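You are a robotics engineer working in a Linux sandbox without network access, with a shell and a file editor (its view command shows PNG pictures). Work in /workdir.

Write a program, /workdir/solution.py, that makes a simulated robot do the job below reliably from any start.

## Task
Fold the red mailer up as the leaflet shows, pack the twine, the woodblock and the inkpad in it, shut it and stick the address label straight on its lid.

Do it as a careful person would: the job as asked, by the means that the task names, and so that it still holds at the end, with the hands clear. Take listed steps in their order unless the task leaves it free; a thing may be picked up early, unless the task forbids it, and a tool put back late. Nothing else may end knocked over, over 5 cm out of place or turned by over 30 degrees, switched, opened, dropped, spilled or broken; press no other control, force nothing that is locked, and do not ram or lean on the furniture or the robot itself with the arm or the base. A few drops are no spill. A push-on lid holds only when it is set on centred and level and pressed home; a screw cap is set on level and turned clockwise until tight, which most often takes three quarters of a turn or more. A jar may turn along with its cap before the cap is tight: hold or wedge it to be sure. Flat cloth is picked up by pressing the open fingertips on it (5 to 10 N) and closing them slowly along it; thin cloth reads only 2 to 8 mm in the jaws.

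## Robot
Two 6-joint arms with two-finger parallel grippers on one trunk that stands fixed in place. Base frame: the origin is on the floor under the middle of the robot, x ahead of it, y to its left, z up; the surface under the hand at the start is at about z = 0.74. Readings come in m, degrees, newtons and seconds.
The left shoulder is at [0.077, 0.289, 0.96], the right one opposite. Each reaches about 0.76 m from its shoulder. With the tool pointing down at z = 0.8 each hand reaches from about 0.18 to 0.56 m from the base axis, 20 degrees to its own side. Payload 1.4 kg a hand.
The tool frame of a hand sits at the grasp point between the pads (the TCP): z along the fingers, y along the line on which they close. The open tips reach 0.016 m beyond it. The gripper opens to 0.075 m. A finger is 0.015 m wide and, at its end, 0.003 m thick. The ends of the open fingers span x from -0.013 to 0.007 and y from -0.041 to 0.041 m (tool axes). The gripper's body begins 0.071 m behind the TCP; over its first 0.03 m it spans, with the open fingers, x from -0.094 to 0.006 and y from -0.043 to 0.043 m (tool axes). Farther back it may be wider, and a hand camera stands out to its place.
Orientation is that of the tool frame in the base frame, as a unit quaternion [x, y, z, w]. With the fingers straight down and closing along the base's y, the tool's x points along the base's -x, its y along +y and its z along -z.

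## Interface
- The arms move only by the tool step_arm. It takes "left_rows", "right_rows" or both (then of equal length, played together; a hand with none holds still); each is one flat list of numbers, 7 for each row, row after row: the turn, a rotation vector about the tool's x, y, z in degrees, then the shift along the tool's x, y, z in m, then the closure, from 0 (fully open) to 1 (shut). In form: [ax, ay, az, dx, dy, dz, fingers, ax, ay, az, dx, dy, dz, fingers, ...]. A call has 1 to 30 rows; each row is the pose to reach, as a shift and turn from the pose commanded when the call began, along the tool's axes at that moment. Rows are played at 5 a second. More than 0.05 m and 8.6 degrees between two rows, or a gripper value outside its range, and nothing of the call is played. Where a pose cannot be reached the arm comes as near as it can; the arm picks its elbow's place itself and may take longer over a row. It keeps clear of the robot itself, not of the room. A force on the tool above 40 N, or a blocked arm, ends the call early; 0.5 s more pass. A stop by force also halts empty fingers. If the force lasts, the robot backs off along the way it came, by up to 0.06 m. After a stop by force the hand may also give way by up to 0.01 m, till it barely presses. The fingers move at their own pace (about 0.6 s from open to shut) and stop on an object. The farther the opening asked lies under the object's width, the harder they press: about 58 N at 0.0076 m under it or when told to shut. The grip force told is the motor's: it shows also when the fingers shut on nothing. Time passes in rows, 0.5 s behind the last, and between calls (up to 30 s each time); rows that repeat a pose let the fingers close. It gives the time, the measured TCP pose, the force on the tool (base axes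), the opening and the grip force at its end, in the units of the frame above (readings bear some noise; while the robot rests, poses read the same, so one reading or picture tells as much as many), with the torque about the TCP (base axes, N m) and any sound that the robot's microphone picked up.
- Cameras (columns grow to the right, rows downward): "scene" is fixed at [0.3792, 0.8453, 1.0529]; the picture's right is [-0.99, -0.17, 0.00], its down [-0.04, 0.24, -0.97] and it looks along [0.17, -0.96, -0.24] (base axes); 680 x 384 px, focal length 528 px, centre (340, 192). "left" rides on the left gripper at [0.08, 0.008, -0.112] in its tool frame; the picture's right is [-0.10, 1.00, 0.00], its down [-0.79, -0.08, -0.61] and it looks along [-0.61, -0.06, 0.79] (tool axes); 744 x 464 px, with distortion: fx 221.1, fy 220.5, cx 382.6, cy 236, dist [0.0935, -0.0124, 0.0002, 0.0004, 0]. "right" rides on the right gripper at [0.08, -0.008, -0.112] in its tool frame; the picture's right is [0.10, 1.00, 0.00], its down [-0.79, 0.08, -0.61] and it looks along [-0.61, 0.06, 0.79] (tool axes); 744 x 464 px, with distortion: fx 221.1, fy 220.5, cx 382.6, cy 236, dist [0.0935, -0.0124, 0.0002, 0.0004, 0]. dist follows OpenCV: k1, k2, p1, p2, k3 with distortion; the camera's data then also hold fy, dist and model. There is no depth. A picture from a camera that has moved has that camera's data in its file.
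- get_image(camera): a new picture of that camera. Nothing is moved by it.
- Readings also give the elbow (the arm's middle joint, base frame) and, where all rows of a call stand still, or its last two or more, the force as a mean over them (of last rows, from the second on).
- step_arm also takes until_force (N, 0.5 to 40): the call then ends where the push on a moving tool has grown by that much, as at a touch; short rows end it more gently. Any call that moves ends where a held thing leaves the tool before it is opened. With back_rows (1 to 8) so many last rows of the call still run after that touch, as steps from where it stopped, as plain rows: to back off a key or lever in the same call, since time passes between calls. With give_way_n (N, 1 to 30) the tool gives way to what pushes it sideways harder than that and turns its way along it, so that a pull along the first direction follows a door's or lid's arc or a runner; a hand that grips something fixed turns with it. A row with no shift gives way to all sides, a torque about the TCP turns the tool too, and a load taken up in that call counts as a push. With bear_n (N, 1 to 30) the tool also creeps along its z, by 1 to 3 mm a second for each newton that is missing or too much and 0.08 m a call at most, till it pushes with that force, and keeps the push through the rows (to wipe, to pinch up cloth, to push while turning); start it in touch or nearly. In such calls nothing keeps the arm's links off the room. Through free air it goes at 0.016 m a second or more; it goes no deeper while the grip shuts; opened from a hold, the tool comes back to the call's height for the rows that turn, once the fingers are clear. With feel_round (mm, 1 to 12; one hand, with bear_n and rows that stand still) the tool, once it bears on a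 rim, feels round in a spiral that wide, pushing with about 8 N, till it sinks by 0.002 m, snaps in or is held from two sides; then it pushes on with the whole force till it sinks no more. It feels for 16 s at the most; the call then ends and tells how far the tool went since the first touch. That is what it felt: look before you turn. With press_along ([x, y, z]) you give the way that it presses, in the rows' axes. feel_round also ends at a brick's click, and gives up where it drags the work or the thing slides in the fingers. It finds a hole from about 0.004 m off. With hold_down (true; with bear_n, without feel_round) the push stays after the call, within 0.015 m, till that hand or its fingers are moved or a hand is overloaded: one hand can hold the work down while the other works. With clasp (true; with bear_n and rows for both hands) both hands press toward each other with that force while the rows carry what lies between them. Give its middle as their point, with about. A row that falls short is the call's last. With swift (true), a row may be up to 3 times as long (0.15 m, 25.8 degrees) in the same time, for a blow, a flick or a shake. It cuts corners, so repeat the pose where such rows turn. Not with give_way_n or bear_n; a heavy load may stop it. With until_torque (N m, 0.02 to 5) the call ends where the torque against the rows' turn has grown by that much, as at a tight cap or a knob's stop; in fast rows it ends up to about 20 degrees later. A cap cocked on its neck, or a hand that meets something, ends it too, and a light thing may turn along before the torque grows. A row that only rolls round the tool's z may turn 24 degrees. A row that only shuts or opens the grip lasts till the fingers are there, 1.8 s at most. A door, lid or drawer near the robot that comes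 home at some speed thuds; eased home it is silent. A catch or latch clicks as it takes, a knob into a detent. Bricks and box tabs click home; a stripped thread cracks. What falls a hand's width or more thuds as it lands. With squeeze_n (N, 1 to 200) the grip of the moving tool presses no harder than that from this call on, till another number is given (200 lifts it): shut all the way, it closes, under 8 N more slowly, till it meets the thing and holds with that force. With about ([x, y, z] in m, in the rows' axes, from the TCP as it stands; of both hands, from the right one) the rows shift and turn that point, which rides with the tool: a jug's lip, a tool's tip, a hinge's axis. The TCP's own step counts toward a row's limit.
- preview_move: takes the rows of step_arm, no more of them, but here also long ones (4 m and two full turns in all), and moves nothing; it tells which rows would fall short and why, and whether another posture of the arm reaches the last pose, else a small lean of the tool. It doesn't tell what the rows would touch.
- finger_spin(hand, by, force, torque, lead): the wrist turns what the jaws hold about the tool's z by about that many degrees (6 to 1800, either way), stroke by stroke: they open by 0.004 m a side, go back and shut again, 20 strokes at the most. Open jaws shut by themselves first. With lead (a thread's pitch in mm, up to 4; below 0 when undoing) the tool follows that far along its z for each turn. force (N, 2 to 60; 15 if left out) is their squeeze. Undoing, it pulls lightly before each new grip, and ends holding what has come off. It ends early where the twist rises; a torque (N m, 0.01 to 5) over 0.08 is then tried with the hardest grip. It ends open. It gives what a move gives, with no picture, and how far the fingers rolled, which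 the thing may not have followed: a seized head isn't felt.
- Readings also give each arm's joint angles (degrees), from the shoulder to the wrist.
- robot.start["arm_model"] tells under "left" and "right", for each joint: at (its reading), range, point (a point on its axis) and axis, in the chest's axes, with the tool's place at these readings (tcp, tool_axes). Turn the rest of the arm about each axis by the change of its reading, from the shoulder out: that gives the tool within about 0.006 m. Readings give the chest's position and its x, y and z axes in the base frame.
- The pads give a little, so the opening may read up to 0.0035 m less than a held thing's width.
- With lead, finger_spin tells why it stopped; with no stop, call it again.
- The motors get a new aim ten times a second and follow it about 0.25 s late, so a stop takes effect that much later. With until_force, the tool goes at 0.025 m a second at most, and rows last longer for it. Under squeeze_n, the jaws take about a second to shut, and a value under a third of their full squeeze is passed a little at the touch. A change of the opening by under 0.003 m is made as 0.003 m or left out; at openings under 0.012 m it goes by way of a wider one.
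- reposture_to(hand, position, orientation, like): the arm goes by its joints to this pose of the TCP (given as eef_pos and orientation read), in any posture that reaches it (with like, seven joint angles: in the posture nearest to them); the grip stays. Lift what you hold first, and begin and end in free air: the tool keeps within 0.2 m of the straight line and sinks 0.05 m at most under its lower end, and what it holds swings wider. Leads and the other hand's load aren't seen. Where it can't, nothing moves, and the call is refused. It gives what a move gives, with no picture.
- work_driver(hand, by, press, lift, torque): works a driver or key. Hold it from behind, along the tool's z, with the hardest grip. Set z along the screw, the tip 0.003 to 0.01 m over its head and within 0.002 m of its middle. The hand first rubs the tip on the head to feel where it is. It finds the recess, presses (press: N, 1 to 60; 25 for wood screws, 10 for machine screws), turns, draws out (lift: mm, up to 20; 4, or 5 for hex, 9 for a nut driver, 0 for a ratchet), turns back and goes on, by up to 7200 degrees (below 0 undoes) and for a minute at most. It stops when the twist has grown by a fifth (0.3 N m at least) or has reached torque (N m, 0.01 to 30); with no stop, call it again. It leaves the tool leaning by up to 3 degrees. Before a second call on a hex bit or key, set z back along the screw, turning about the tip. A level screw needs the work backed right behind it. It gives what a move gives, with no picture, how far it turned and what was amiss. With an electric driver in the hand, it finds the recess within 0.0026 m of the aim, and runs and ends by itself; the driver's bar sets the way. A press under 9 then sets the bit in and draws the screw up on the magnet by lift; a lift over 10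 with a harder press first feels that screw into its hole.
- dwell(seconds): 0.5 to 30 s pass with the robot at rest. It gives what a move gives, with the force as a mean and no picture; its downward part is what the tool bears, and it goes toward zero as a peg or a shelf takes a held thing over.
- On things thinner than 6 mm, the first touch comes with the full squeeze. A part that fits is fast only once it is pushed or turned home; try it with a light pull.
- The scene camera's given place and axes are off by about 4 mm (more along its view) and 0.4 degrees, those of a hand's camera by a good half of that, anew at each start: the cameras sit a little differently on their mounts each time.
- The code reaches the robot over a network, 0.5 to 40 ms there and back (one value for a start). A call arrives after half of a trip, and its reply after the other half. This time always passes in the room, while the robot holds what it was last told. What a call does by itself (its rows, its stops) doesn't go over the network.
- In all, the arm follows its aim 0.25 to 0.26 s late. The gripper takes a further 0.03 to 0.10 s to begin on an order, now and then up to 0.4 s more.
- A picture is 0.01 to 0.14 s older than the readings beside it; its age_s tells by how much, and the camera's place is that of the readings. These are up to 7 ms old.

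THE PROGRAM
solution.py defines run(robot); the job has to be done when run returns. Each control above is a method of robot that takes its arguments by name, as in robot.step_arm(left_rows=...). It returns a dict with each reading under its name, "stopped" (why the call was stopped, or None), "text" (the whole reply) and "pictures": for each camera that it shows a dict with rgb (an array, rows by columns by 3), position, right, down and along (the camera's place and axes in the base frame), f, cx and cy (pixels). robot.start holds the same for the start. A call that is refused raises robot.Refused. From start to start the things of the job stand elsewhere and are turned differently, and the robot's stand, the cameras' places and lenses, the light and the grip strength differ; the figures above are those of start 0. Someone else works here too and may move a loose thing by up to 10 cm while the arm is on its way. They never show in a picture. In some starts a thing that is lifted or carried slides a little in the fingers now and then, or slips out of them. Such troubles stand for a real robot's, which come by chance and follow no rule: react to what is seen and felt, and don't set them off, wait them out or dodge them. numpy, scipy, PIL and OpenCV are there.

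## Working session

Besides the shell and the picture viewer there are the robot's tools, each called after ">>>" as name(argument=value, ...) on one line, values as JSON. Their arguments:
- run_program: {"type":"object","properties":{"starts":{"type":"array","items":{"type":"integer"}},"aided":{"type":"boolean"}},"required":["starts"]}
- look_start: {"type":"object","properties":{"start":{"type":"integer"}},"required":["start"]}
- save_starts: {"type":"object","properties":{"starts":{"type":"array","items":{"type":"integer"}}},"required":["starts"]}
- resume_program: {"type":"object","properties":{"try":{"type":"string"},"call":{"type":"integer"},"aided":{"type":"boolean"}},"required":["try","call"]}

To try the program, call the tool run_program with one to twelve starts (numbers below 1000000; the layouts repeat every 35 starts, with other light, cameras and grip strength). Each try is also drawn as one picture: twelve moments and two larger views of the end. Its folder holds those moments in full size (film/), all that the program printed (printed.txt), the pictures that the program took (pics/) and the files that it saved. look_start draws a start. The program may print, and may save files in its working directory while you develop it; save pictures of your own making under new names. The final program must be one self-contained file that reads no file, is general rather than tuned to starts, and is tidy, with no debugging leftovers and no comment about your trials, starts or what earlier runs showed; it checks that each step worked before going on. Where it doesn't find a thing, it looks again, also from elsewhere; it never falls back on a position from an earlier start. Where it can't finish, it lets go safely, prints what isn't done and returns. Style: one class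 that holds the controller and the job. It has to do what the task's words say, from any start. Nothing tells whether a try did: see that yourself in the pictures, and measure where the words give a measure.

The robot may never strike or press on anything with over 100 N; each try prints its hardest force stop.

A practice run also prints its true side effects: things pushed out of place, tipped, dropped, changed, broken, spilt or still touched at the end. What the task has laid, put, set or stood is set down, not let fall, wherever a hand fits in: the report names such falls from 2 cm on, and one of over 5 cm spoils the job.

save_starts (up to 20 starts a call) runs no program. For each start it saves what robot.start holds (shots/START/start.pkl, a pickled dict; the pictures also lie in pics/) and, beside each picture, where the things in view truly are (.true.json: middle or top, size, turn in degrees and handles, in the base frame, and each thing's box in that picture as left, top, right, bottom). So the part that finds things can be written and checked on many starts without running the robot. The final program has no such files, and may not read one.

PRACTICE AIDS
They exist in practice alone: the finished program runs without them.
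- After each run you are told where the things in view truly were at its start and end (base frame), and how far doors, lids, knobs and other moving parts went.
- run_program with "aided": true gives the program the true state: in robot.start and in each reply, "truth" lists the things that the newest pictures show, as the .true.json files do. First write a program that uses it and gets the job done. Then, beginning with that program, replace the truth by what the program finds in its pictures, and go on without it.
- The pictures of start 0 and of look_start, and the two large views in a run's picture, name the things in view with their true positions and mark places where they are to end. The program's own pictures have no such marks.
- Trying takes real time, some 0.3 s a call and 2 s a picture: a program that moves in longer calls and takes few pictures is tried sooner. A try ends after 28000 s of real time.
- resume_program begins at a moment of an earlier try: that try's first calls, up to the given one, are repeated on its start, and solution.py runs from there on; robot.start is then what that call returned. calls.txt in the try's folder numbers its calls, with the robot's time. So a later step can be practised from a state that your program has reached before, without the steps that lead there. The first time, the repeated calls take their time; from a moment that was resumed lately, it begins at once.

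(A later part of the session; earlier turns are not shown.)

View /workdir/runs/063_start7/film.png

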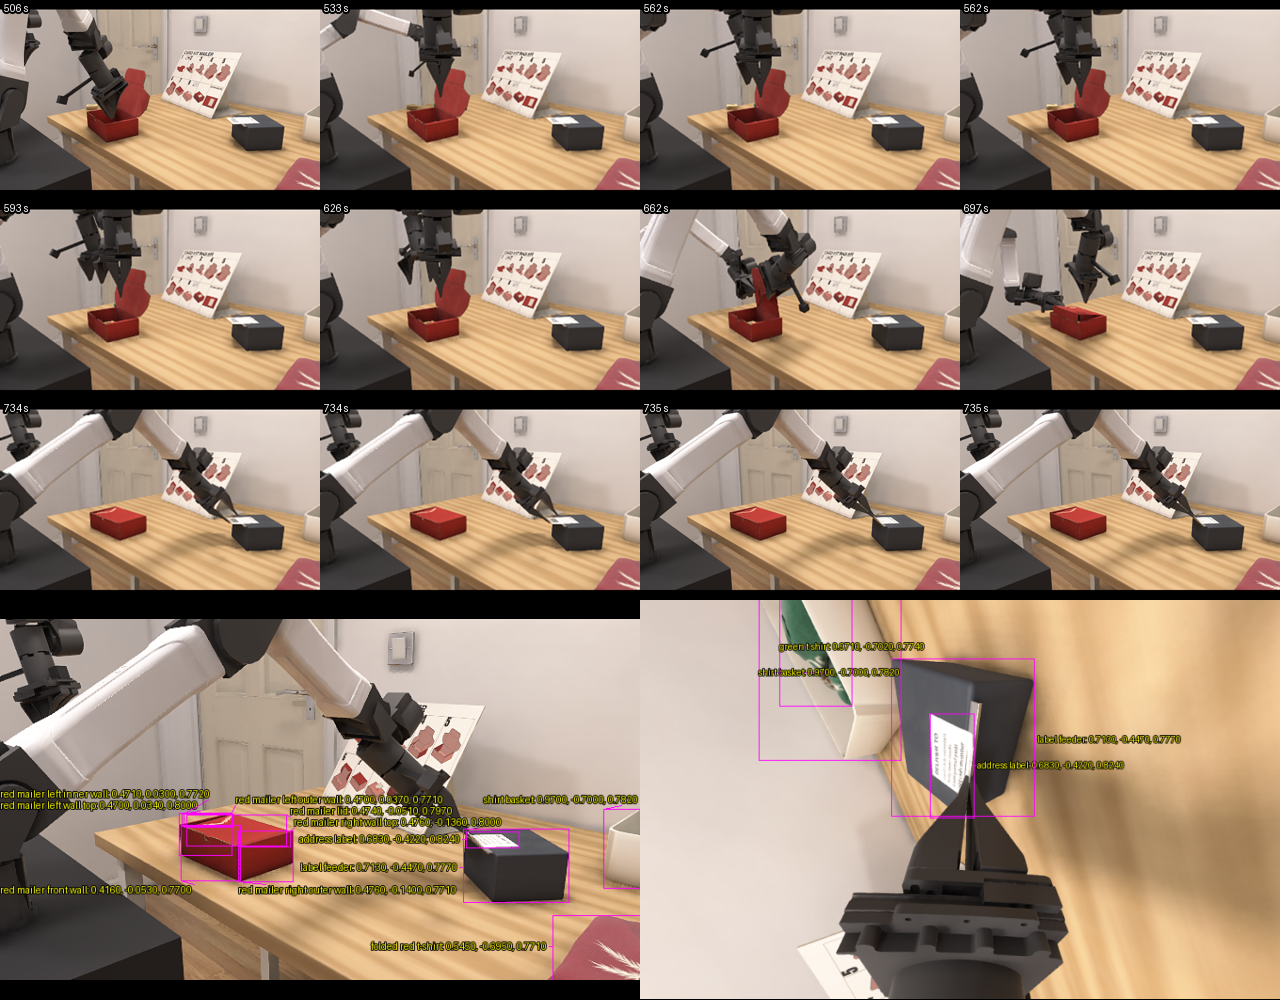

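```bash
cd /workdir; cat src/00_head.py src/02_state.py src/10_core.py
```

```text
import re

import cv2
import numpy as np
from numpy.linalg import norm
from scipy.linalg import block_diag
from scipy.spatial.transform import Rotation

HANDS = LEFT, RIGHT = "left", "right"
SIDE = {"left": 1.0, "right": -1.0}
OTHER = {"left": "right", "right": "left"}
DOWN = np.diag([-1.0, 1.0, -1.0])
UP = np.array([0.0, 0.0, 1.0])
TABLE = 0.74
OPEN = 0.075
TIP = np.array([0.0, 0.0, 0.0155])

# Arm: joint ranges (degrees), joint stiffness (N m a degree) and link lengths (m).
Q_LOW = np.array([-148.0, -88.0, 2.0, -88.0, 2.0, -118.0])
Q_HIGH = np.array([173.0, 118.0, 175.0, 88.0, 178.0, 118.0])
STIFFNESS = np.radians([250.0, 330.0, 270.0, 20.0, 18.0, 12.0])
SLACK = np.array([0.03, 0.03, 0.03, 0.1, 0.1, 0.1])
FLEX = 0.12
JOINT_LEVER = np.array([0.45, 0.4, 0.4, 0.25, 0.2, 0.2])
SHOULDER, UPPER, FORE, FORE_OFF, WRIST, HAND, HAND_OFF = 0.0202, 0.264, 0.2448, 0.06, 0.0735, 0.1668, 0.044


def rot(axis, degrees):
    """Rotation matrix about "x", "y", "z" or a given unit vector."""
    if isinstance(axis, str):
        axis = np.eye(3)["xyz".index(axis)]
    return cv2.Rodrigues(np.radians(degrees) * np.asarray(axis, float))[0]


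def pose(p=(0.0, 0.0, 0.0), R=None):
    T = np.eye(4)
    T[:3, 3] = p
    if R is not None:
        T[:3, :3] = R
    return T


def inv(T):
    return pose(-T[:3, :3].T @ T[:3, 3], T[:3, :3].T)


def apply(T, points):
    return np.asarray(points, float) @ T[:3, :3].T + T[:3, 3]


def raised(T, height):
    return pose(height * UP) @ T


def cos_sin(degrees):
    return np.array([np.cos(np.radians(degrees)), np.sin(np.radians(degrees))])


def turn_of(R):
    """Rotation vector in degrees."""
    return Rotation.from_matrix(R[:3, :3]).as_rotvec(degrees=True)


def turned(vector):
    """Rotation matrix of a rotation vector in degrees."""
    return cv2.Rodrigues(np.radians(np.asarray(vector, float)))[0]


def unit(v):
    v = np.asarray(v, float)
    return v / norm(v, axis=-1, keepdims=True)


def wrap(degrees, period=360.0):
    return (degrees + period / 2) % period - period / 2


def blend(A, B, t):
    return pose(A[:3, 3] + t * (B[:3, 3] - A[:3, 3]), A[:3, :3] @ turned(t * turn_of(inv(A) @ B)))


def arm_base(hand):
    return np.array([0.06, 0.3 * SIDE[hand], 0.96])


def arm_chain(hand, q):
    """Points on the six joint axes, the axes, and the tool's pose."""
    s = SIDE[hand]
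    R = rot("z", -s * q[0])
    points, axes = [arm_base(hand)], [-s * UP]
    for link, angle in (([SHOULDER, 0, 0], q[1]), ([0, 0, UPPER], q[2]), ([-FORE_OFF, 0, FORE], q[3])):
        points.append(points[-1] + R @ link)
        axes.append(R[:, 1])
        R = R @ rot("y", angle)
    points += [points[-1] + WRIST * R[:, 2]] * 2
    axes.append(-s * R[:, 0])
    R = R @ rot("x", -s * (q[4] - 90))
    axes.append(-s * R[:, 2])
    R = R @ rot("z", -s * q[5])
    return np.array(points), np.array(axes), pose(points[-1] + R @ [HAND_OFF, 0, HAND], R)


def arm_angles(hand, T):
    """Joint angles for a tool pose, and how many degrees they stay inside their ranges."""
    s = SIDE[hand]
    wrist = apply(T, [-HAND_OFF, 0, -HAND]) - arm_base(hand)
    heading = np.degrees(np.arctan2(wrist[1], wrist[0]))
    R = rot("z", -heading) @ T[:3, :3]
    pitch = np.degrees(np.arctan2(R[0, 2], R[2, 2])) % 360
    swing = np.degrees(np.arcsin(np.clip(-R[1, 2], -1, 1)))
    roll = np.degrees(np.arctan2(R[1, 0], R[1, 1]))
    out = np.hypot(*wrist[:2]) - SHOULDER - WRIST * np.sin(np.radians(pitch))
    up = wrist[2] - WRIST * np.cos(np.radians(pitch))
    fore = np.hypot(FORE, FORE_OFF)
    cosine = (out ** 2 + up ** 2 - UPPER ** 2 - fore ** 2) / (2 * UPPER * fore)
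    bend = np.arccos(np.clip(cosine, -1, 1))
    lift = np.degrees(np.arctan2(out, up) - np.arctan2(fore * np.sin(bend), UPPER + fore * np.cos(bend)))
    elbow = np.degrees(bend + np.arctan2(FORE_OFF, FORE))
    q = np.array([-s * heading, lift, elbow, pitch - lift - elbow, 90 - s * swing, -s * roll])
    margin = min((q - Q_LOW).min(), (Q_HIGH - q).min(), np.degrees(bend) - 12 - 100 * max(cosine - 1, 0))
    return q, margin


def within_reach(hand, T):
    """A tool pose, turned a little about the fingertips if the wrist would be at its limit."""
    if arm_angles(hand, T)[1] < -8:
        raise Trouble(f"the {hand} arm cannot reach that far")
    for _ in range(5):
        q, margin = arm_angles(hand, T)
        if margin < 1:
            T = pose(apply(T, TIP), arm_chain(hand, np.clip(q, Q_LOW + 2, Q_HIGH - 2))[2][:3, :3]) @ pose(-TIP)
    return T


def hand_axes(heading, lean=0.0, tilt=0.0):
    """Tool orientation. The gripper's bulge faces the heading; lean swings the fingertips toward the heading,
    tilt swings them to its left."""
    return rot("z", heading) @ rot("x", tilt) @ rot("y", -lean) @ DOWN


def hand_balls(gap):
    """Balls (x, y, z, radius in tool axes) that cover fingers, gripper body and camera."""
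    balls = [(x, side * (gap * 500 + r / 2), z, r) for side in (-1, 1) for x, z, r in
             ((0, 8, 7), (-5, -8, 11), (-5, -28, 13), (-24, -28, 13), (-6, -54, 17), (-30, -54, 17), (-55, -56, 16),
              (-80, -64, 16))]
    balls += [(x, y, -80, 17) for x in (-8, -32, -56, -80) for y in (-29, 0, 29)]
    balls += [(-44, 0, z, 32) for z in (-105, -135, -165, -195)] + [(-85, 0, -100, 20)]
    balls += [(x, 0, -122, 10) for x in (0, 20, 40, 60)] + [(86, 0, -121, 22)]
    return np.array(balls) / 1000


def arm_balls(hand, tip, gap):
    """Balls that cover a hand with its fingertips at a pose, its wrist and its forearm."""
    tool = tip @ pose(-TIP)
    points, axes, _ = arm_chain(hand, arm_angles(hand, tool)[0])
    balls = hand_balls(gap)
    out = SIDE[hand] * axes[4]
    wrist = [(*(points[4] + 0.06 * out), 0.038), (*((points[3] + points[4]) / 2 + 0.04 * out), 0.035)]
    wrist += [(*(points[3] + t * (points[2] - points[3])), 0.042) for t in (0, 0.2, 0.4, 0.6)]
    return np.r_[np.c_[apply(tool, balls[:, :3]), balls[:, 3]], wrist]


def block_gap(balls, frame, half):
    """Distance from each ball to a block with the given half sizes."""
    beyond = np.abs(apply(inv(frame), balls[..., :3])) - half
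    return norm(beyond.clip(0), axis=-1) + beyond.max(-1).clip(None, 0) - balls[..., 3]


def ball_gap(a, b):
    return (norm(a[..., None, :3] - b[:, :3], axis=-1) - b[:, 3]).min(-1) - a[..., 3]


TRUNK = (pose([0.055, 0, 0.848]), np.array([0.115, 0.5, 0.033]))


# The estimate: errors of each arm, of the scene camera, the mailer's pose and its creases (degrees and mm).
# An arm has joint offsets, camera turn and shift, base turn and shift, shoulder length and joint sag.
ARM_SPREAD = np.array([1, 1, 1, 3, 3, 3] + [0.25] * 3 + [2.5] * 3 + [0.4, 0.6, 0.01] + [9, 4, 4] + [2] + [0.05, 0.1, 0.2])
ARM_USUAL = np.array([0] * 12 + [0, -0.8, 0] + [0] * 4 + [0.05, 0.05, 0.42])
PART = {"left": slice(0, 22), "right": slice(22, 44), "scene": slice(44, 50), "box": slice(50, 56)}
CREASE_AT = {name: 56 + i for i, name in enumerate(CREASES)}
LINK_MASS = np.array([1.3, 0.9, 0.45, 0.4, 0.7])


def camera_mount(hand):
    s = SIDE[hand]
    axes = np.array([[-0.0975 * s, 0.9952, 0], [-0.787, -0.0771 * s, -0.6121], [-0.6092, -0.0597 * s, 0.7908]])
    return pose([0.0795, 0.0078 * s, -0.112], Rotation.from_matrix(axes.T).as_matrix())


def true_tool(hand, errors, q):
    """Where the tool really is when the motors read the angles q."""
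    points, axes, T = arm_chain(hand, q)
    centres = np.r_[(points[1:5] + points[2:6]) / 2, [apply(T, [-HAND_OFF, 0, -0.09])]]
    q = q + errors[:6]
    for j in (1, 2, 3):
        lever = LINK_MASS[j - 1:] @ (centres[j - 1:] - points[j])
        q[j] += errors[18 + j] * 9.81 * (lever[0] * axes[j, 1] - lever[1] * axes[j, 0])
    shift = (errors[15:18] + errors[18] * unit(points[1] - points[0])) / 1000
    return pose(points[0] + shift, turned(errors[12:15])) @ pose(-points[0]) @ arm_chain(hand, q)[2]


class Trouble(Exception):
    """A step of the job could not be done."""


class Job:
    def __init__(self, robot):
        self.robot = robot
        self.now = robot.start
        self.cmd = {hand: self.read(hand) for hand in HANDS}
        self.gap = dict.fromkeys(HANDS, OPEN)
        self.mirror = 1
        self.blocks = {"trunk": TRUNK}
        self.things, self.sites, self.seated = {}, {}, {}
        self.map = dict.fromkeys(("edge", "low", "tall"), np.ones(MAP.shape[:2]))
        self.balance = {}
        self.x = np.r_[ARM_USUAL, ARM_USUAL, np.zeros(12 + len(CREASES))]
        self.cov = np.diag(np.r_[ARM_SPREAD, ARM_SPREAD, [0.4] * 3, [4, 4, 8], [0.1] * (6 + len(CREASES))] ** 2)

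    # ------------------------------------------------------------------ moving

    def read(self, hand):
        return pose(self.now[f"{hand}_eef_pos"], Rotation.from_quat(self.now[f"{hand}_orientation"]).as_matrix())

    def real(self, hand, reading):
        """The fingertips' real pose for a tool pose as the motors have it."""
        return true_tool(hand, self.x[PART[hand]], arm_angles(hand, reading)[0]) @ pose(TIP)

    def as_read(self, hand, tip):
        """The tool pose that the motors must have for the fingertips to be at a real pose."""
        reading = tip @ pose(-TIP)
        for _ in range(3):
            q = arm_angles(hand, reading)[0]
            reading = tip @ pose(-TIP) @ inv(true_tool(hand, self.x[PART[hand]], q)) @ arm_chain(hand, q)[2]
        return reading

    def tip(self, hand):
        return self.real(hand, self.read(hand))

    def aim(self, hand):
        return self.real(hand, self.cmd[hand])

    def pushing(self, hand, tip, force, point=None):
        """Where to aim the fingertips so that the soft joints leave them at a pose, pushing with a force."""
        q = arm_angles(hand, self.as_read(hand, tip))[0]
        points, axes, _ = arm_chain(hand, q)
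        torques = (axes * np.cross((tip[:3, 3] if point is None else point) - points, force)).sum(1)
        return self.real(hand, arm_chain(hand, q + torques / STIFFNESS)[2])

    def ahead(self, hand, tip):
        """Where to aim the fingertips so that they get to a pose if they trail their aim as they do now."""
        lag = self.aim(hand)[:3, 3] - self.tip(hand)[:3, 3]
        return pose(lag * min(1.0, 0.022 / (norm(lag) + 1e-9))) @ tip

    def margin(self, hand, tip):
        return arm_angles(hand, self.as_read(hand, tip))[1]

    def legs(self, hand, stations, speed):
        """For stations (fingertip poses, or pairs of pose and gap), the motor pose, the gap and the rows needed."""
        legs, last, gap = [], self.cmd[hand], self.gap[hand]
        for station in stations:
            tip, gap = station if isinstance(station, tuple) else (station, gap)
            goal = last if tip is None else within_reach(hand, self.as_read(hand, tip))
            step, last = inv(last) @ goal, goal
            legs.append((goal, gap, int(max(norm(step[:3, 3]) * 5 / speed, norm(turn_of(step)) / 8.3)) + 1))
        return legs

    def rows_to(self, hand, legs):
        rows = [(self.cmd[hand], self.gap[hand])]
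        for goal, new_gap, count in legs:
            last, gap = rows[-1]
            rows += [(blend(last, goal, t), gap + t * (new_gap - gap)) for t in np.arange(1, count + 1) / count]
        return rows[1:]

    def play(self, paths, speed=0.24, carrying=False, in_step=False):
        """Move hands through their stations together. Returns whether all of it was played."""
        legs = {hand: self.legs(hand, stations, speed) for hand, stations in paths.items()}
        if in_step:
            legs = {hand: [(*own[:2], max(own[2], other[2])) for own, other in zip(legs[hand], legs[OTHER[hand]])]
                    for hand in HANDS}
        rows = {hand: self.rows_to(hand, own) for hand, own in legs.items()}
        length = max(map(len, rows.values()))
        rows = {hand: own + own[-1:] * (length - len(own)) for hand, own in rows.items()}
        for first in range(0, length, 30):
            flat, begin = {}, dict(self.cmd)
            for hand, own in rows.items():
                steps = [(inv(begin[hand]) @ T, gap) for T, gap in own[first:first + 30]]
                flat[f"{hand}_rows"] = [float(v) for D, gap in steps
                                        for v in (*turn_of(D), *D[:3, 3], np.clip(1 - gap / OPEN, 0, 1))]
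                self.cmd[hand], self.gap[hand] = own[first:first + 30][-1]
            self.now = self.robot.step_arm(**flat)
            if self.now["stopped"] or "out of reach" in self.now["text"]:
                self.cmd = {hand: self.read(hand) for hand in HANDS}
                row = re.search(r"in row (\d+).*left the tool", self.now["text"])
                if carrying or not row:
                    return False
                # Card that gives way between the fingers ends a call too; both hands then take up their aims again.
                rest = {hand: rows[hand][min(first + int(row[1]), length) - 1:] if hand in rows
                        else [(begin[hand], self.gap[hand])] for hand in HANDS}
                return self.play({hand: [(self.real(hand, T), gap) for T, gap in rest[hand]] for hand in HANDS})
        return True

    def move(self, hand, *stations, **options):
        return self.play({hand: stations}, **options)

    def fingers(self, hand, gap, **options):
        self.move(hand, (None, gap), None, **options)

    def wait(self, seconds):
        self.now = self.robot.dwell(seconds=seconds)

    def settle(self, hand, tip):
        """Make up for what the joints fall short of a pose in free air."""
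        for _ in range(3):
            miss = inv(self.tip(hand)) @ tip
            if norm(miss[:3, 3]) < 0.0025 and norm(turn_of(miss)) < 1.5:
                break
            self.move(hand, self.aim(hand) @ blend(np.eye(4), miss, 0.8))

    def room_gaps(self, balls):
        """For each fixed obstacle, its distance from each ball."""
        gaps = {name: block_gap(balls, *block) for name, block in self.blocks.items()}
        gaps["tall"] = map_value(self.map["tall"], balls) - balls[..., 3] + 0.3 * (balls[..., 2] - TABLE)
        return gaps

    def gaps(self, hand, balls):
        """For each obstacle, its distance from each of an arm's balls."""
        other = OTHER[hand]
        gaps = self.room_gaps(balls)
        gaps.update({name: block_gap(balls, placed(self.things[name]), [*THINGS[name][3][0][0].max(0), 0.018])
                     for name in GOODS if name in self.things})
        gaps.update({name: panel_gap(balls, name, T) for name, T in panel_frames(self.box(), self.angles()).items()})
        gaps["arm"] = ball_gap(balls, arm_balls(other, self.tip(other), self.gap[other]))
        gaps["table"] = balls[..., 2] - balls[..., 3] - TABLE
        return gaps

    def clearance(self, hand, tips, gap, but=(), load=(-0.03, 0.0)):
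        """For each pose, the arm's least distance from an obstacle. load: how far ahead a held ball is, its radius."""
        balls = np.array([[*arm_balls(hand, tip, gap), [*apply(tip, [0, 0, load[0]]), load[1]]] for tip in tips])
        return np.min([gaps for name, gaps in self.gaps(hand, balls).items() if name not in but], axis=0).min(1)

    def ease(self, hand, tips, gap, but=()):
        """How much room each of some poses leaves, to obstacles and (2 mm for a degree) to the joints' limits."""
        return np.minimum(self.clearance(hand, tips, gap, but), [0.002 * self.margin(hand, tip) for tip in tips])

    def route(self, hand, goal, gap, **options):
        """Fingertip poses along a short way to a goal that keeps clear of all that is known."""
        ends = [self.aim(hand), goal]
        first, last = (arm_angles(hand, self.as_read(hand, T))[0] for T in ends)
        at_ends = self.clearance(hand, ends, gap, **options)

        def tips_at(postures):
            return np.array([true_tool(hand, self.x[PART[hand]], q) @ pose(TIP) for q in postures])

        def trace(*knots):
            tips = tips_at(a + t * (b - a) for a, b in zip(knots, knots[1:])
                           for t in np.linspace(0, 1, int(np.abs((b - a) * JOINT_LEVER).sum() / 2) + 2)[1:])
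            needed = np.min([np.minimum(c + 0.15 * norm(tips[:, :3, 3] - T[:3, 3], axis=1), 0.025)
                             for c, T in zip(at_ends, ends)], axis=0)
            return tips if (self.clearance(hand, tips, gap, **options) > needed - 0.003).all() else None

        rng = np.random.default_rng(0)
        ways = [[first, last]]
        for spread in np.linspace(0.03, 1, 700):
            shares = np.sort(rng.uniform(-0.2, 1.2, rng.integers(1, 3))).clip(0, 1)
            vias = [first + t * (last - first) + spread * rng.normal([0, -20, 0, 0, 0, 0], 25) for t in shares]
            ways.append([first, *np.clip(vias, Q_LOW + [9, 9, 30, 9, 9, 9], Q_HIGH - 9), last])
        for knots in sorted(ways, key=lambda way: norm(np.diff(way, axis=0) * JOINT_LEVER, axis=1).sum()):
            vias = tips_at(knots[1:-1])
            if not len(vias) or self.clearance(hand, vias, gap, **options).min() > min(*at_ends, 0.025):
                tips = trace(*knots)
                if tips is not None:
                    return [*tips[1:-1:2], goal]
        raise Trouble(f"there is no free way for the {hand} hand")

    def go(self, hand, goal, gap=0.0):
        """Travel through free air."""
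        for _ in range(3):
            if self.move(hand, *[(tip, gap) for tip in self.route(hand, goal, max(gap, self.gap[hand]))]):
                return
        raise Trouble(f"the {hand} hand is held up on its way")

    def park(self, *hands):
        """Take hands out of the way, to where their cameras overlook the table."""
        for hand in hands:
            self.go(hand, pose([0.29, 0.34 * SIDE[hand], 0.94], hand_axes(-55 * SIDE[hand], 15)))

    def let_go(self, hand, gap, back=0.05):
        """Stop pushing, open the fingers and draw them straight back."""
        self.move(hand, (self.tip(hand), gap), None, self.tip(hand) @ pose([0, 0, -back]), speed=0.12)

    def lift(self, *hands, height=0.025):
        self.play({hand: [raised(self.tip(hand), height)] for hand in hands})

    def press(self, hand, tip, force=18.0):
        """Set the shut fingertips on the card and bear down on it."""
        self.go(hand, raised(tip, 0.012))
        self.settle(hand, raised(tip, 0.012))
        self.move(hand, raised(tip, -0.002), None, self.pushing(hand, tip, -force * UP), speed=0.05)

    # ------------------------------------------------------------------ seeing

    def view(self, camera, picture=None):
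        picture = picture or self.robot.get_image(camera=camera)["pictures"][camera]
        if camera not in self.balance:
            view = make_view(picture, 1)
            rgb = sample(view["rgb"], project(view, ground_grid((0.48, -0.05), 0.25, 0.01, TABLE)))
            ratio = WOOD / np.median(np.r_[rgb[is_wood(rgb) & (rgb[..., 0] < 250)], [WOOD]], axis=0)
            self.balance[camera] = ratio / ratio[0]
        view = make_view(picture, self.balance[camera])
        view.update(camera=camera, given=view["pose"], slack=np.full(6, 0.01), robot=robot_mask(view["rgb"]))
        if camera in HANDS:
            view["q"] = arm_angles(camera, self.read(camera))[0]
            view["lag"] = arm_angles(camera, self.cmd[camera])[0] - view["q"]
            view["slack"] = SLACK + 0.1 * np.abs(view["lag"])
        view["pose"] = self.camera_pose(view, self.x)
        view["straight"] = straighten(view)
        return view

    @staticmethod
    def camera_pose(view, x):
        e = x[PART[view["camera"]]]
        if view["camera"] == "scene":
            return view["given"] @ pose(e[3:] / 1000, turned(e[:3]))
        mount = camera_mount(view["camera"]) @ pose(e[9:12] / 1000, turned(e[6:9]))
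        return true_tool(view["camera"], e, view["q"] - FLEX * view["lag"]) @ mount

    def box(self, x=None):
        """The mailer's frame: the middle of its base, halfway through the card."""
        e = (self.x if x is None else x)[PART["box"]]
        return pose(e[3:] / 1000, turned([e[0], e[1], 0]) @ rot("z", e[2]))

    def angles(self, x=None):
        return dict(zip(CREASES, (self.x if x is None else x)[56:]))

    def forget(self, index, spread, value=None):
        self.cov[index, :] = self.cov[:, index] = 0
        self.cov[index, index] = spread ** 2
        if value is not None:
            self.x[index] = value

    def expect(self, crease, angle, spread):
        self.forget(CREASE_AT[crease], spread, angle)

    def box_moved(self, mm, degrees, place=None):
        """Widen the doubt about where the mailer lies, around a new place (x, y, yaw) if one is given."""
        if place is not None:
            self.x[PART["box"]] = 0, 0, place[2], 1000 * place[0], 1000 * place[1], 1000 * (TABLE + CARD / 2)
        for index, spread in zip(range(50, 56), (0.05, 0.05, degrees, mm, mm, 0.1)):
            self.forget(index, spread)

    def find_edges(self, view, frames, reach):
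        """Match the model's outline with the picture. Gives samples, their room points, found pixels, normals."""
        eye = view["pose"][:3, 3]
        T = np.array([frames[name] for name in EDGE_PANEL])
        middle = np.einsum("nij,nj->ni", T[:, :3, :3], EDGE_POINT) + T[:, :3, 3]
        out, face = np.einsum("nij,nj->ni", T[:, :3, :3], EDGE_NORMAL), T[:, :3, 2]
        along = np.cross(face, out)
        aside = unit(np.cross(along, middle - eye))
        aside *= np.sign((aside * out).sum(1))[:, None]
        facing = np.sign(((eye - middle) * face).sum(1))
        points = middle + face * CARD / 2 * np.where(EDGE_CUT, facing, np.sign((aside * face).sum(1)))[:, None]
        pixel = norm(points - eye, axis=1) / view["focal"][0]
        hits, depths = first_hit(frames, eye, points + aside * pixel[:, None] * np.array([-1.5, 1.5, 3.5])[:, None, None])
        cut_shows = EDGE_CUT & (-facing * (aside * face).sum(1) * CARD > pixel) & (depths[1] > 0.97)
        inner_faces = np.array([apply(inv(frame), eye)[2] > 0 for frame in frames.values()] + [False])
        deeper = (facing < 0) & inner_faces[hits[2]]
        clear = (hits[0] == EDGE_INDEX) & ((hits[1:] < 0).all(0) | cut_shows | deeper | EDGE_CUT & (hits == 0).all(0))
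        at = project(view, points)
        tangent = unit(project(view, points + 0.001 * along) - at)
        normal = np.c_[tangent[:, 1], -tangent[:, 0]]
        normal *= np.sign(((project(view, points + 0.001 * aside) - at) * normal).sum(1))[:, None]
        steps = np.arange(-reach - 2, reach + 2.01, 0.5)
        across = at[:, None] + steps[:, None] * normal[:, None]
        strip = sample(view["rgb"], across)
        level = strip[..., 0] - np.where(deeper, 2.4, 1.25)[:, None] * strip[..., 1]
        ends = is_card(strip)[:, :-8] & (level[:, 7:-1] < 0.62 * level[:, :-8]) & (strip[:, 8:, 0] > 0)
        before, fall, after = (level[:, k:k - 8] - level[:, k + 2:k - 6] for k in (2, 3, 4))
        peaks = ends & (fall > 5) & (fall >= before) & (fall > after) & (sample(view["robot"], across)[:, 8:] == 0)
        best = np.arange(len(at)), (peaks * fall / (1 + (steps[4:-4] / reach) ** 2)).argmax(1)
        good = clear & peaks[best]
        shift = steps[best[1] + 4] + 0.25 * (after - before)[best] / np.maximum((2 * fall - before - after)[best], 1e-6)
        return np.flatnonzero(good), points[good], (at + shift[:, None] * normal)[good], normal[good]

    def edge_equations(self, view, x, reach):
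        """Misses of the model's outline in a picture (pixels), and how they change with the estimate."""
        view["pose"] = camera = self.camera_pose(view, x)
        frames = panel_frames(self.box(x), self.angles(x))
        found, points, pixels, normals = self.find_edges(view, frames, reach)
        at = project(view, points)
        slope = np.stack([((project(view, points + 1e-4 * d) - at) * normals).sum(1) / 1e-4 for d in np.eye(3)], 1)
        J = np.zeros((len(found), len(x)))
        part = PART[view["camera"]]
        for k in range(part.start, part.stop):
            nudged = self.camera_pose(view, x + 0.01 * (np.arange(len(x)) == k))
            J[:, k] = ((apply(camera @ inv(nudged), points) - points) * slope).sum(1) / 0.01
        J[:, 50:53] = np.radians(np.cross(points - frames["base"][:3, 3], slope))
        J[:, 53:56] = slope / 1000
        for name in CREASES:
            _, hinge, axis, _ = PANELS[name]
            carried = np.isin(EDGE_PANEL[found], [n for n in CREASES if name in lineage(n)])
            swing = np.cross(frames[name][:3, :3] @ axis, points - apply(frames[name], hinge))
            J[:, CREASE_AT[name]] = carried * np.radians((swing * slope).sum(1))
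        trust = np.where(EDGE_CUT[found], 1.0, 0.5)
        return np.nan_to_num(((pixels - at) * normals).sum(1) * trust), np.nan_to_num(J * trust[:, None])

    def fit(self, views, reach=12):
        """Update the estimate with pictures of the mailer. Returns how many edge points agree with it.

        Each picture has six more unknowns of its own, for how the arm's joints give at that moment."""
        size, parts = len(self.x), [PART[view["camera"]].start + np.arange(6) for view in views]
        prior = np.linalg.inv(block_diag(self.cov, *(np.diag(view["slack"] ** 2) for view in views)))
        known = np.r_[self.x, np.zeros(6 * len(views))]
        mixes = np.array([np.eye(size, len(known))] * len(views))
        for i, part in enumerate(parts):
            mixes[i, part, size + 6 * i + np.arange(6)] = 1
        x = known.copy()
        for span in [r for r in (32, 32, 20, 12, 12, 7, 4, 3, 3) if r <= reach]:
            equations = [self.edge_equations(view, mix @ x, span) for view, mix in zip(views, mixes)]
            misses = np.concatenate([miss for miss, _ in equations])
            J = np.concatenate([slopes @ mix for (_, slopes), mix in zip(equations, mixes)])
            weights = 1 / (max(0.6, span / 5) ** 2 + misses ** 2) / 4
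            information = prior + J.T @ (weights[:, None] * J)
            x += np.linalg.solve(information, J.T @ (weights * misses) + prior @ (known - x))
        self.x, self.cov = x[:size], np.linalg.inv(information)[:size, :size]
        self.fitted = x[size:], misses  # dev
        for view, mix in zip(views, mixes):
            view["pose"] = self.camera_pose(view, mix @ x)
        return int((np.abs(misses) < 1).sum())

    def likeness(self, views, x):
        frames = panel_frames(self.box(x), self.angles(x))
        return sum(overlap(view, frames) for view in views)

    def climb(self, views, x, ranges, rounds):
        """Search some entries of an estimate (index: lowest and highest value) for the silhouette that fits best."""
        rng, index = np.random.default_rng(0), list(ranges)
        low, high = np.reshape(list(ranges.values()), (-1, 2)).T
        best = self.likeness(views, x)
        for size in np.geomspace(0.5, 0.015, rounds * len(index)):
            trial = x.copy()
            step = size * (high - low) * rng.normal(size=len(index)) * rng.random(len(index)) ** 2
            trial[index] = np.clip(x[index] + step, low, high)
            score = self.likeness(views, trial)
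            if score > best + 3:
                x, best = trial, score
        return x, best

    def look(self, *cameras, scan=()):
        """Take pictures and update the estimate: first by the silhouette, which finds a mailer that was moved and
        the creases to scan (name, lowest and highest angle), then by the edges."""
        views = [self.view(camera) for camera in cameras or HANDS]
        steady = [view for view in views if view["slack"].max() < 0.45] or views
        creases = {CREASE_AT[crease]: limits for crease, *limits in scan}
        x, best = self.climb(steady, self.x, creases, 60)
        shifts = {index: (x[index] - far, x[index] + far) for index, far in ((52, 35), (53, 110), (54, 110))}
        moved, score = self.climb(steady, x, {**creases, **shifts}, 150)
        self.gain = score - best  # dev
        if 10 < np.abs(moved - x)[52:55] @ [3, 1, 1] < (score - best - 100) / 12:
            x = moved
            self.box_moved(4, 2, place_of(self.box(x)))
        for crease in set(CREASES) - set(self.flat_panels()):
            self.cov[CREASE_AT[crease], CREASE_AT[crease]] += 1 if abs(self.angles()[crease]) < 5 else 9
        for crease, _, _ in scan:
            self.expect(crease, x[CREASE_AT[crease]], 4)
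        self.fit(views)
        return views

    def at(self, point, heading=0.0, lean=0.0, tilt=0.0, frame=None):
        """A fingertip pose from mailer coordinates in mm, mirrored left to right if the work is."""
        if self.mirror < 0:
            heading, tilt = 180 - heading, -tilt
        frame = self.box() if frame is None else frame
        return frame @ pose(np.multiply(point, [self.mirror, 1, 1]) / 1000, hand_axes(heading, lean, tilt))

    def lid(self, angle=None):
        """The lid's frame, now or at an angle: the middle of its crease, z along the lid, y out of its outer face."""
        angles = self.angles() if angle is None else {"back": 90, "lid": angle}
        return panel_frames(self.box(), angles)["lid"] @ pose([0, 0.114, 0], rot("x", -90))

    def way(self, vector):
        """A direction or force from mailer axes, mirrored likewise."""
        return self.box()[:3, :3] @ np.multiply(vector, [self.mirror, 1, 1])
```

```bash
cd /workdir; cat src/50_shut.py src/70_work.py
```

```text
    # ------------------------------------------------------------------ shutting

    def on_lid(self, lid, x=56, y=0):
        """Fingertips that come from the side to a point on the lid."""
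        return self.at([x, y, 71], *((180, 60) if self.mirror > 0 else (0, -60)), 0, lid)

    def at_wing(self, angle, radius, gap, lid, off=4):
        """Fingertips with a gap (mm), of which the front one is behind a wing that is folded by an angle."""
        c, s = cos_sin(angle)
        return self.on_lid(lid, 77 + radius * c + off * s, -radius * s + off * c + gap / 2)

    def at_tuck(self, angle, radius, lid, off=3):
        """Fingertips behind the tuck flap that is folded by an angle. They roll along with it."""
        c, s = cos_sin(angle)
        point = self.at([0, -radius * s + off * c, 110 + radius * c + off * s], frame=lid)[:3, 3]
        return pose(point, self.at([0, 0, 0], 180, 25, np.interp(angle, (0, 114), (15, -40)))[:3, :3])

    def push_flap(self, hand, pushes):
        """Push on a flap (fingertip pose, gap, force) while the other hand holds the lid against it."""
        holder = OTHER[hand]
        calm = self.aim(holder)
        self.play({hand: [(self.pushing(hand, tip, force), gap) for tip, gap, force in pushes],
                   holder: [self.pushing(holder, calm, -0.8 * force, tip[:3, 3]) for tip, _, force in pushes]},
                  speed=0.07, in_step=True)
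        return calm

    def fold_wing(self, hand):
        """Fold a wing flat onto the lid and pinch it there, so that it later springs back to just past square."""
        self.mirror, name = -SIDE[hand], f"{hand} wing"
        for force in (3.5, 5, 6):
            self.go(hand, self.at_wing(0, 41, 0, self.lid(), 22))
            self.recheck((name, -10, 120))
            lid = self.lid()
            calm = self.push_flap(hand, [(self.at_wing(angle, radius, gap, lid), gap / 1000,
                                          -force * lid[:3, :2] @ (cos_sin(90 - angle) * [self.mirror, 1]))
                                         for angle, radius, gap in WING_STROKE])
            self.say('folded', hands=HANDS)  # dev
            self.play({hand: [(self.on_lid(lid), 0.012), None], OTHER[hand]: [calm]}, speed=0.05)
            self.fingers(hand, 0)
            self.say('pinch', hands=[hand])  # dev
            if 0.003 < self.now[f"{hand}_finger_gap"] < 0.007:
                self.expect(name, 172, 2)
                return
            self.let_go(hand, 0.03, 0.09)
        raise Trouble(f"the {name} would not fold")

    def fold_wings(self):
        """Fold both wings and, holding the lid by the left one, lower it until the box takes the right one in."""
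        self.mirror = 1
        self.park(LEFT)
        turn = self.on_lid(self.lid(-9))[:3, :3]
        self.grip_card(RIGHT, lambda: pose(self.on_lid(self.lid())[:3, 3], turn), 0.055, 0.085)
        self.things = {"label": self.things["label"]}
        self.move(RIGHT, self.pushing(RIGHT, self.on_lid(self.lid(8)), -4 * UP), None)
        self.expect("lid", 6, 3)
        self.fold_wing(LEFT)
        grip = self.on_lid(pose())
        self.let_go(RIGHT, 0.04, 0.09)
        self.move(LEFT, self.pushing(LEFT, self.lid() @ grip, -4 * UP))
        for seconds in (6, 15):
            self.fold_wing(RIGHT)
            self.wait(seconds)
            self.let_go(RIGHT, 0.014, 0.07)
            self.expect("right wing", 100, 5)
            self.recheck(("right wing", 40, 125))
            if self.angles()["right wing"] > 88:
                break
        self.move(LEFT, *[self.pushing(LEFT, self.lid(angle) @ grip, -4 * UP) for angle in (20, 32, 44, 55)], speed=0.06)
        self.say('lowered', hands=[LEFT])  # dev
        self.expect("lid", 53, 4)
        self.go(RIGHT, self.at_tuck(0, 44, self.lid(), 22))
        self.recheck(mm=4)

    def tuck_in(self):
        """Fold the tuck flap, lead it in behind the front wall and press the lid down."""
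        lid = self.lid()
        grip = inv(lid) @ self.tip(LEFT)
        self.note('grip', 1000 * grip[:3, 3], turn_of(inv(pose(R=hand_axes(180, -60))) @ grip))  # dev

        def held():
            return self.tip(LEFT) @ inv(grip)

        calm = self.push_flap(RIGHT, [(self.at_tuck(angle, radius, lid), 0, -force * lid[:3, 1:3] @ cos_sin(angle))
                                      for angle, radius, force in TUCK_STROKE])
        self.wait(2)
        self.say('over', hands=HANDS)  # dev
        self.play({LEFT: [calm], RIGHT: [self.at_tuck(124, 32, lid)]}, speed=0.06)
        self.move(RIGHT, self.ahead(RIGHT, self.at_tuck(124, 32, held())))
        self.say('tuck', hands=HANDS)  # dev
        for angle in (9, 6, 5):
            lower = held() @ pose(R=rot("x", angle))
            self.play({LEFT: [lower @ inv(held()) @ self.aim(LEFT)],
                       RIGHT: [self.ahead(RIGHT, self.at_tuck(104 + 2 * angle, 31, lower))]}, speed=0.04)
            self.say('lower', hands=HANDS)  # dev
        self.move(RIGHT, *[pose(self.way([0, -0.025, z])) @ self.tip(RIGHT) for z in (0.015, 0.05)])
        self.say('off')  # dev
        self.expect("lid", 72, 3)
        self.expect("tuck", 100, 4)
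        self.go(RIGHT, self.at([86, -10, 120], 180, 25))
        self.recheck(mm=6)
        wall = self.at([86, -10, 60], 180, 25)
        self.press(RIGHT, wall, 15)
        self.move(LEFT, (self.tip(LEFT), 0.012), None, self.tip(LEFT) @ pose([0, 0, -0.06]), speed=0.06)
        self.say('out')  # dev

        def on_top(angle, off=0):
            return pose(self.at([20, 2 + off, 92], frame=self.lid(angle))[:3, 3], wall[:3, :3])

        self.move(RIGHT, raised(wall, 0.09), on_top(55, 20))
        self.move(RIGHT, on_top(72), on_top(80), on_top(90), self.pushing(RIGHT, on_top(91), -4 * UP), speed=0.05)
        self.wait(4)
        self.say('pressed', hands=[RIGHT])  # dev
        self.move(RIGHT, on_top(90, 60), speed=0.08)
        for crease, angle, spread in (("lid", 90, 3), ("tuck", 90, 1), ("left wing", 98, 1), ("front", 89, 1)):
            self.expect(crease, angle, spread)
        self.recheck(("lid", 45, 93))

    # ------------------------------------------------------------------ labelling

    def on_label(self, label, y, z, heading, lean, tilt):
        """Fingertips at a point of the label's middle line, pointing along it."""
        return self.at([0, y, z], heading, lean, tilt if heading == 0 else -tilt, label)

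    def label_spot(self, box):
        return box @ pose([0.018, 0, 0.0585])

    def plan_label(self):
        """The hand's pose for taking the label, and a place of the mailer at which that grip can lay it on."""
        label, here = placed(self.things["label"], TABLE + 0.075), place_of(self.box())
        places = [here] + [np.array([x, 0.0, yaw]) for yaw in (-95, -80, -65, -50) for x in (0.44, 0.47)]
        best = -np.inf, None, None
        for heading in (0, 180):
            for lean in range(-60, 41, 10):
                tilts = (45, 38, 30, 22)
                taking = np.min([self.ease(RIGHT, [self.on_label(label, y, z, heading, lean, tilt) for tilt in tilts],
                                           0.03, ("feeder", "arm")) for y, z in ((-32, -3), (-50, 5))], axis=0)
                laying = [min(0.002 * self.margin(RIGHT, tip), block_gap(arm_balls(RIGHT, tip, 0), *TRUNK).min())
                          for tip in (self.on_label(self.label_spot(placed(place)), -40, 6, heading, lean, 40)
                                      for place in places)]
                for tilt, room in zip(tilts, taking):
                    for place, other_room in zip(places, laying):
                        merit = (min(room, other_room, 0.024) - 0.0003 * (45 - tilt) - 0.00012 * abs(lean)
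                                 - 0.006 * (place is not here) - 0.00002 * abs(place[2] - here[2]))
                        if merit > best[0]:
                            best = merit, (heading, lean, tilt), place
        self.note('label plan', best)  # dev
        return best[1:]

    def take_label(self, grip):
        """Pinch the label's free end and peel it off the feeder. Gives the label's frame at the pinch, in the hand."""
        lower = pose([0, 0.008 if grip[0] == 0 else -0.008, 0])
        for _ in range(4):
            label = placed(self.things["label"], TABLE + 0.075)
            self.go(RIGHT, self.on_label(label, -56, 14, *grip), 0.03)
            likeness, place = find_thing(self.view(RIGHT), "label", self.things["label"], 0.03)
            self.seen("label", likeness, place)  # dev
            if likeness < 0.55 or abs(wrap(place[2] - self.things["label"][2])) > 10:
                self.locate("label")
                continue
            label = placed(place, TABLE + 0.075)
            self.move(RIGHT, self.on_label(label, -48, -2, *grip) @ lower, speed=0.06)
            self.settle(RIGHT, self.on_label(label, -48, -2, *grip) @ lower)
            self.move(RIGHT, pose(0.015 * label[:3, 1]) @ self.aim(RIGHT), speed=0.05)
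            self.settle(RIGHT, self.on_label(label, -33, -2, *grip) @ lower)
            self.move(RIGHT, (raised(self.aim(RIGHT) @ inv(lower), 0.005), 0), None, None, None, speed=0.05)
            self.say('pinched', hands=[RIGHT])  # dev
            pinched = inv(label) @ self.tip(RIGHT)
            self.note('pinch', 1000 * pinched[:3, 3])  # dev
            self.move(RIGHT, *[self.on_label(label, y, z, *grip) for y, z in ((-22, 15), (-8, 35), (10, 60), (10, 105))],
                      speed=0.04)
            if find_thing(self.view(RIGHT), "label", place, 0.012)[0] < 0.6:
                return pinched
        raise Trouble("the label would not come off its feeder")

    def stick_label(self):
        self.mirror = 1
        self.park(LEFT)
        self.locate("label")
        grip, place = self.plan_label()
        for _ in range(4):
            if abs(wrap(place_of(self.box())[2] - place[2])) > 5:
                self.slide([blend(self.box(), placed(place, TABLE + CARD / 2), t) for t in np.linspace(0.2, 1, 5)],
                           [(x, y, 60) for x in (-85, 85) for y in (-35, 0, 35)])
        self.park(LEFT)
        pinched = self.take_label(grip)

        def laying(y, z):
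            return self.label_spot(self.box()) @ pose([pinched[0, 3], y / 1000, z / 1000],
                                                      rot("x", 42 - grip[2]) @ pinched[:3, :3])

        self.move(RIGHT, *self.route(RIGHT, laying(0, 102), 0, load=(0.04, 0.05)))
        self.recheck()
        self.move(RIGHT, laying(0, 72), speed=0.1)
        self.settle(RIGHT, laying(0, 72))
        trim = self.aim(RIGHT) @ inv(self.tip(RIGHT))
        self.move(RIGHT, *[trim @ laying(y, z) for y, z in ((-2, 52), (-12, 36), (-20, 20), (-24, 9))], None, speed=0.04)
        self.say('laid', hands=[RIGHT])  # dev
        self.recheck()
        pin = apply(self.label_spot(self.box()), [0, 0.016, 0])
        turns = np.array([hand_axes(heading, lean, tilt) for heading in range(-150, 31, 30)
                          for lean in (-15, 5, 25) for tilt in (-30, -15, 0, 15, 30)])
        ease = self.ease(LEFT, [pose(pin, R) for R in turns], 0, PANELS)
        turn = turns[np.argmax(ease.clip(None, 0.03) - 0.02 * turns[:, 2, 2])]
        self.press(LEFT, pose(pin, turn), 7)
        self.say('pinned', hands=HANDS)  # dev
        opened = self.aim(RIGHT) @ pose([0, 0.005 if grip[0] == 0 else -0.005, 0])
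        self.move(RIGHT, (opened, 0.016), None, None, *[pose(self.way([0, y, z])) @ opened for y, z in
                                                       ((-0.04, 0), (-0.07, 0), (-0.08, 0.05))], speed=0.05)
        self.say('released', hands=HANDS)  # dev
        self.lift(LEFT)
        self.recheck()
        dabs = [pose(apply(self.label_spot(self.box()), [x, y, 0]), turn)
                for y in (0.03, 0.01, -0.01, -0.028) for x in (-0.015, 0.015)]
        self.move(LEFT, *[tip for dab in dabs for tip in
                          (raised(dab, 0.014), self.pushing(LEFT, dab, -4 * UP), None, None, raised(dab, 0.014))])
        self.say('dabbed')  # dev
        self.lift(LEFT)
        self.park(RIGHT)
        view = self.watch(LEFT, self.label_spot(self.box())[:3, 3], 0.1)
        self.recheck()
        likeness, place = find_thing(view, "stuck label", self.box()[:3, 3], 0.06, TABLE + 0.06, True)
        self.seen("label", likeness, place)  # dev
        if likeness < 0.6 or abs(wrap(place[2] - place_of(self.box())[2], 180)) > 8:
            raise Trouble("the label does not lie straight on the lid")

    # ------------------------------------------------------------------ the job

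    def steps(self):
        return [("find the things", self.survey),
                ("lay the blank ready", self.lay_ready),
                ("raise the front wall", self.raise_front),
                ("raise the back wall", self.raise_back),
                ("square both walls", self.square_walls),
                ("fold the right side", self.fold_right),
                ("fold the left side", self.fold_left),
                *[(f"pack the {name}", lambda name=name: self.pack(name)) for name in GOODS],
                ("fold the wings", self.fold_wings),
                ("shut the lid", self.tuck_in),
                ("stick the label on", self.stick_label)]

    def clear_hands(self):
        for hand in HANDS:
            try:
                self.let_go(hand, max(self.now[f"{hand}_finger_gap"] + 0.01, 0.02), 0.03)
                self.park(hand)
            except (Trouble, self.robot.Refused) as trouble:
                print(f"The {hand} hand stays where it is: {trouble}.")

    def work(self):
        steps = self.steps()
        for index, (_, step) in enumerate(steps):
            try:
                step()
            except (Trouble, self.robot.Refused) as trouble:
                print(f"Stopped, as {trouble}. Not done: {', '.join(name for name, _ in steps[index:])}.")
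                break
        self.clear_hands()
```

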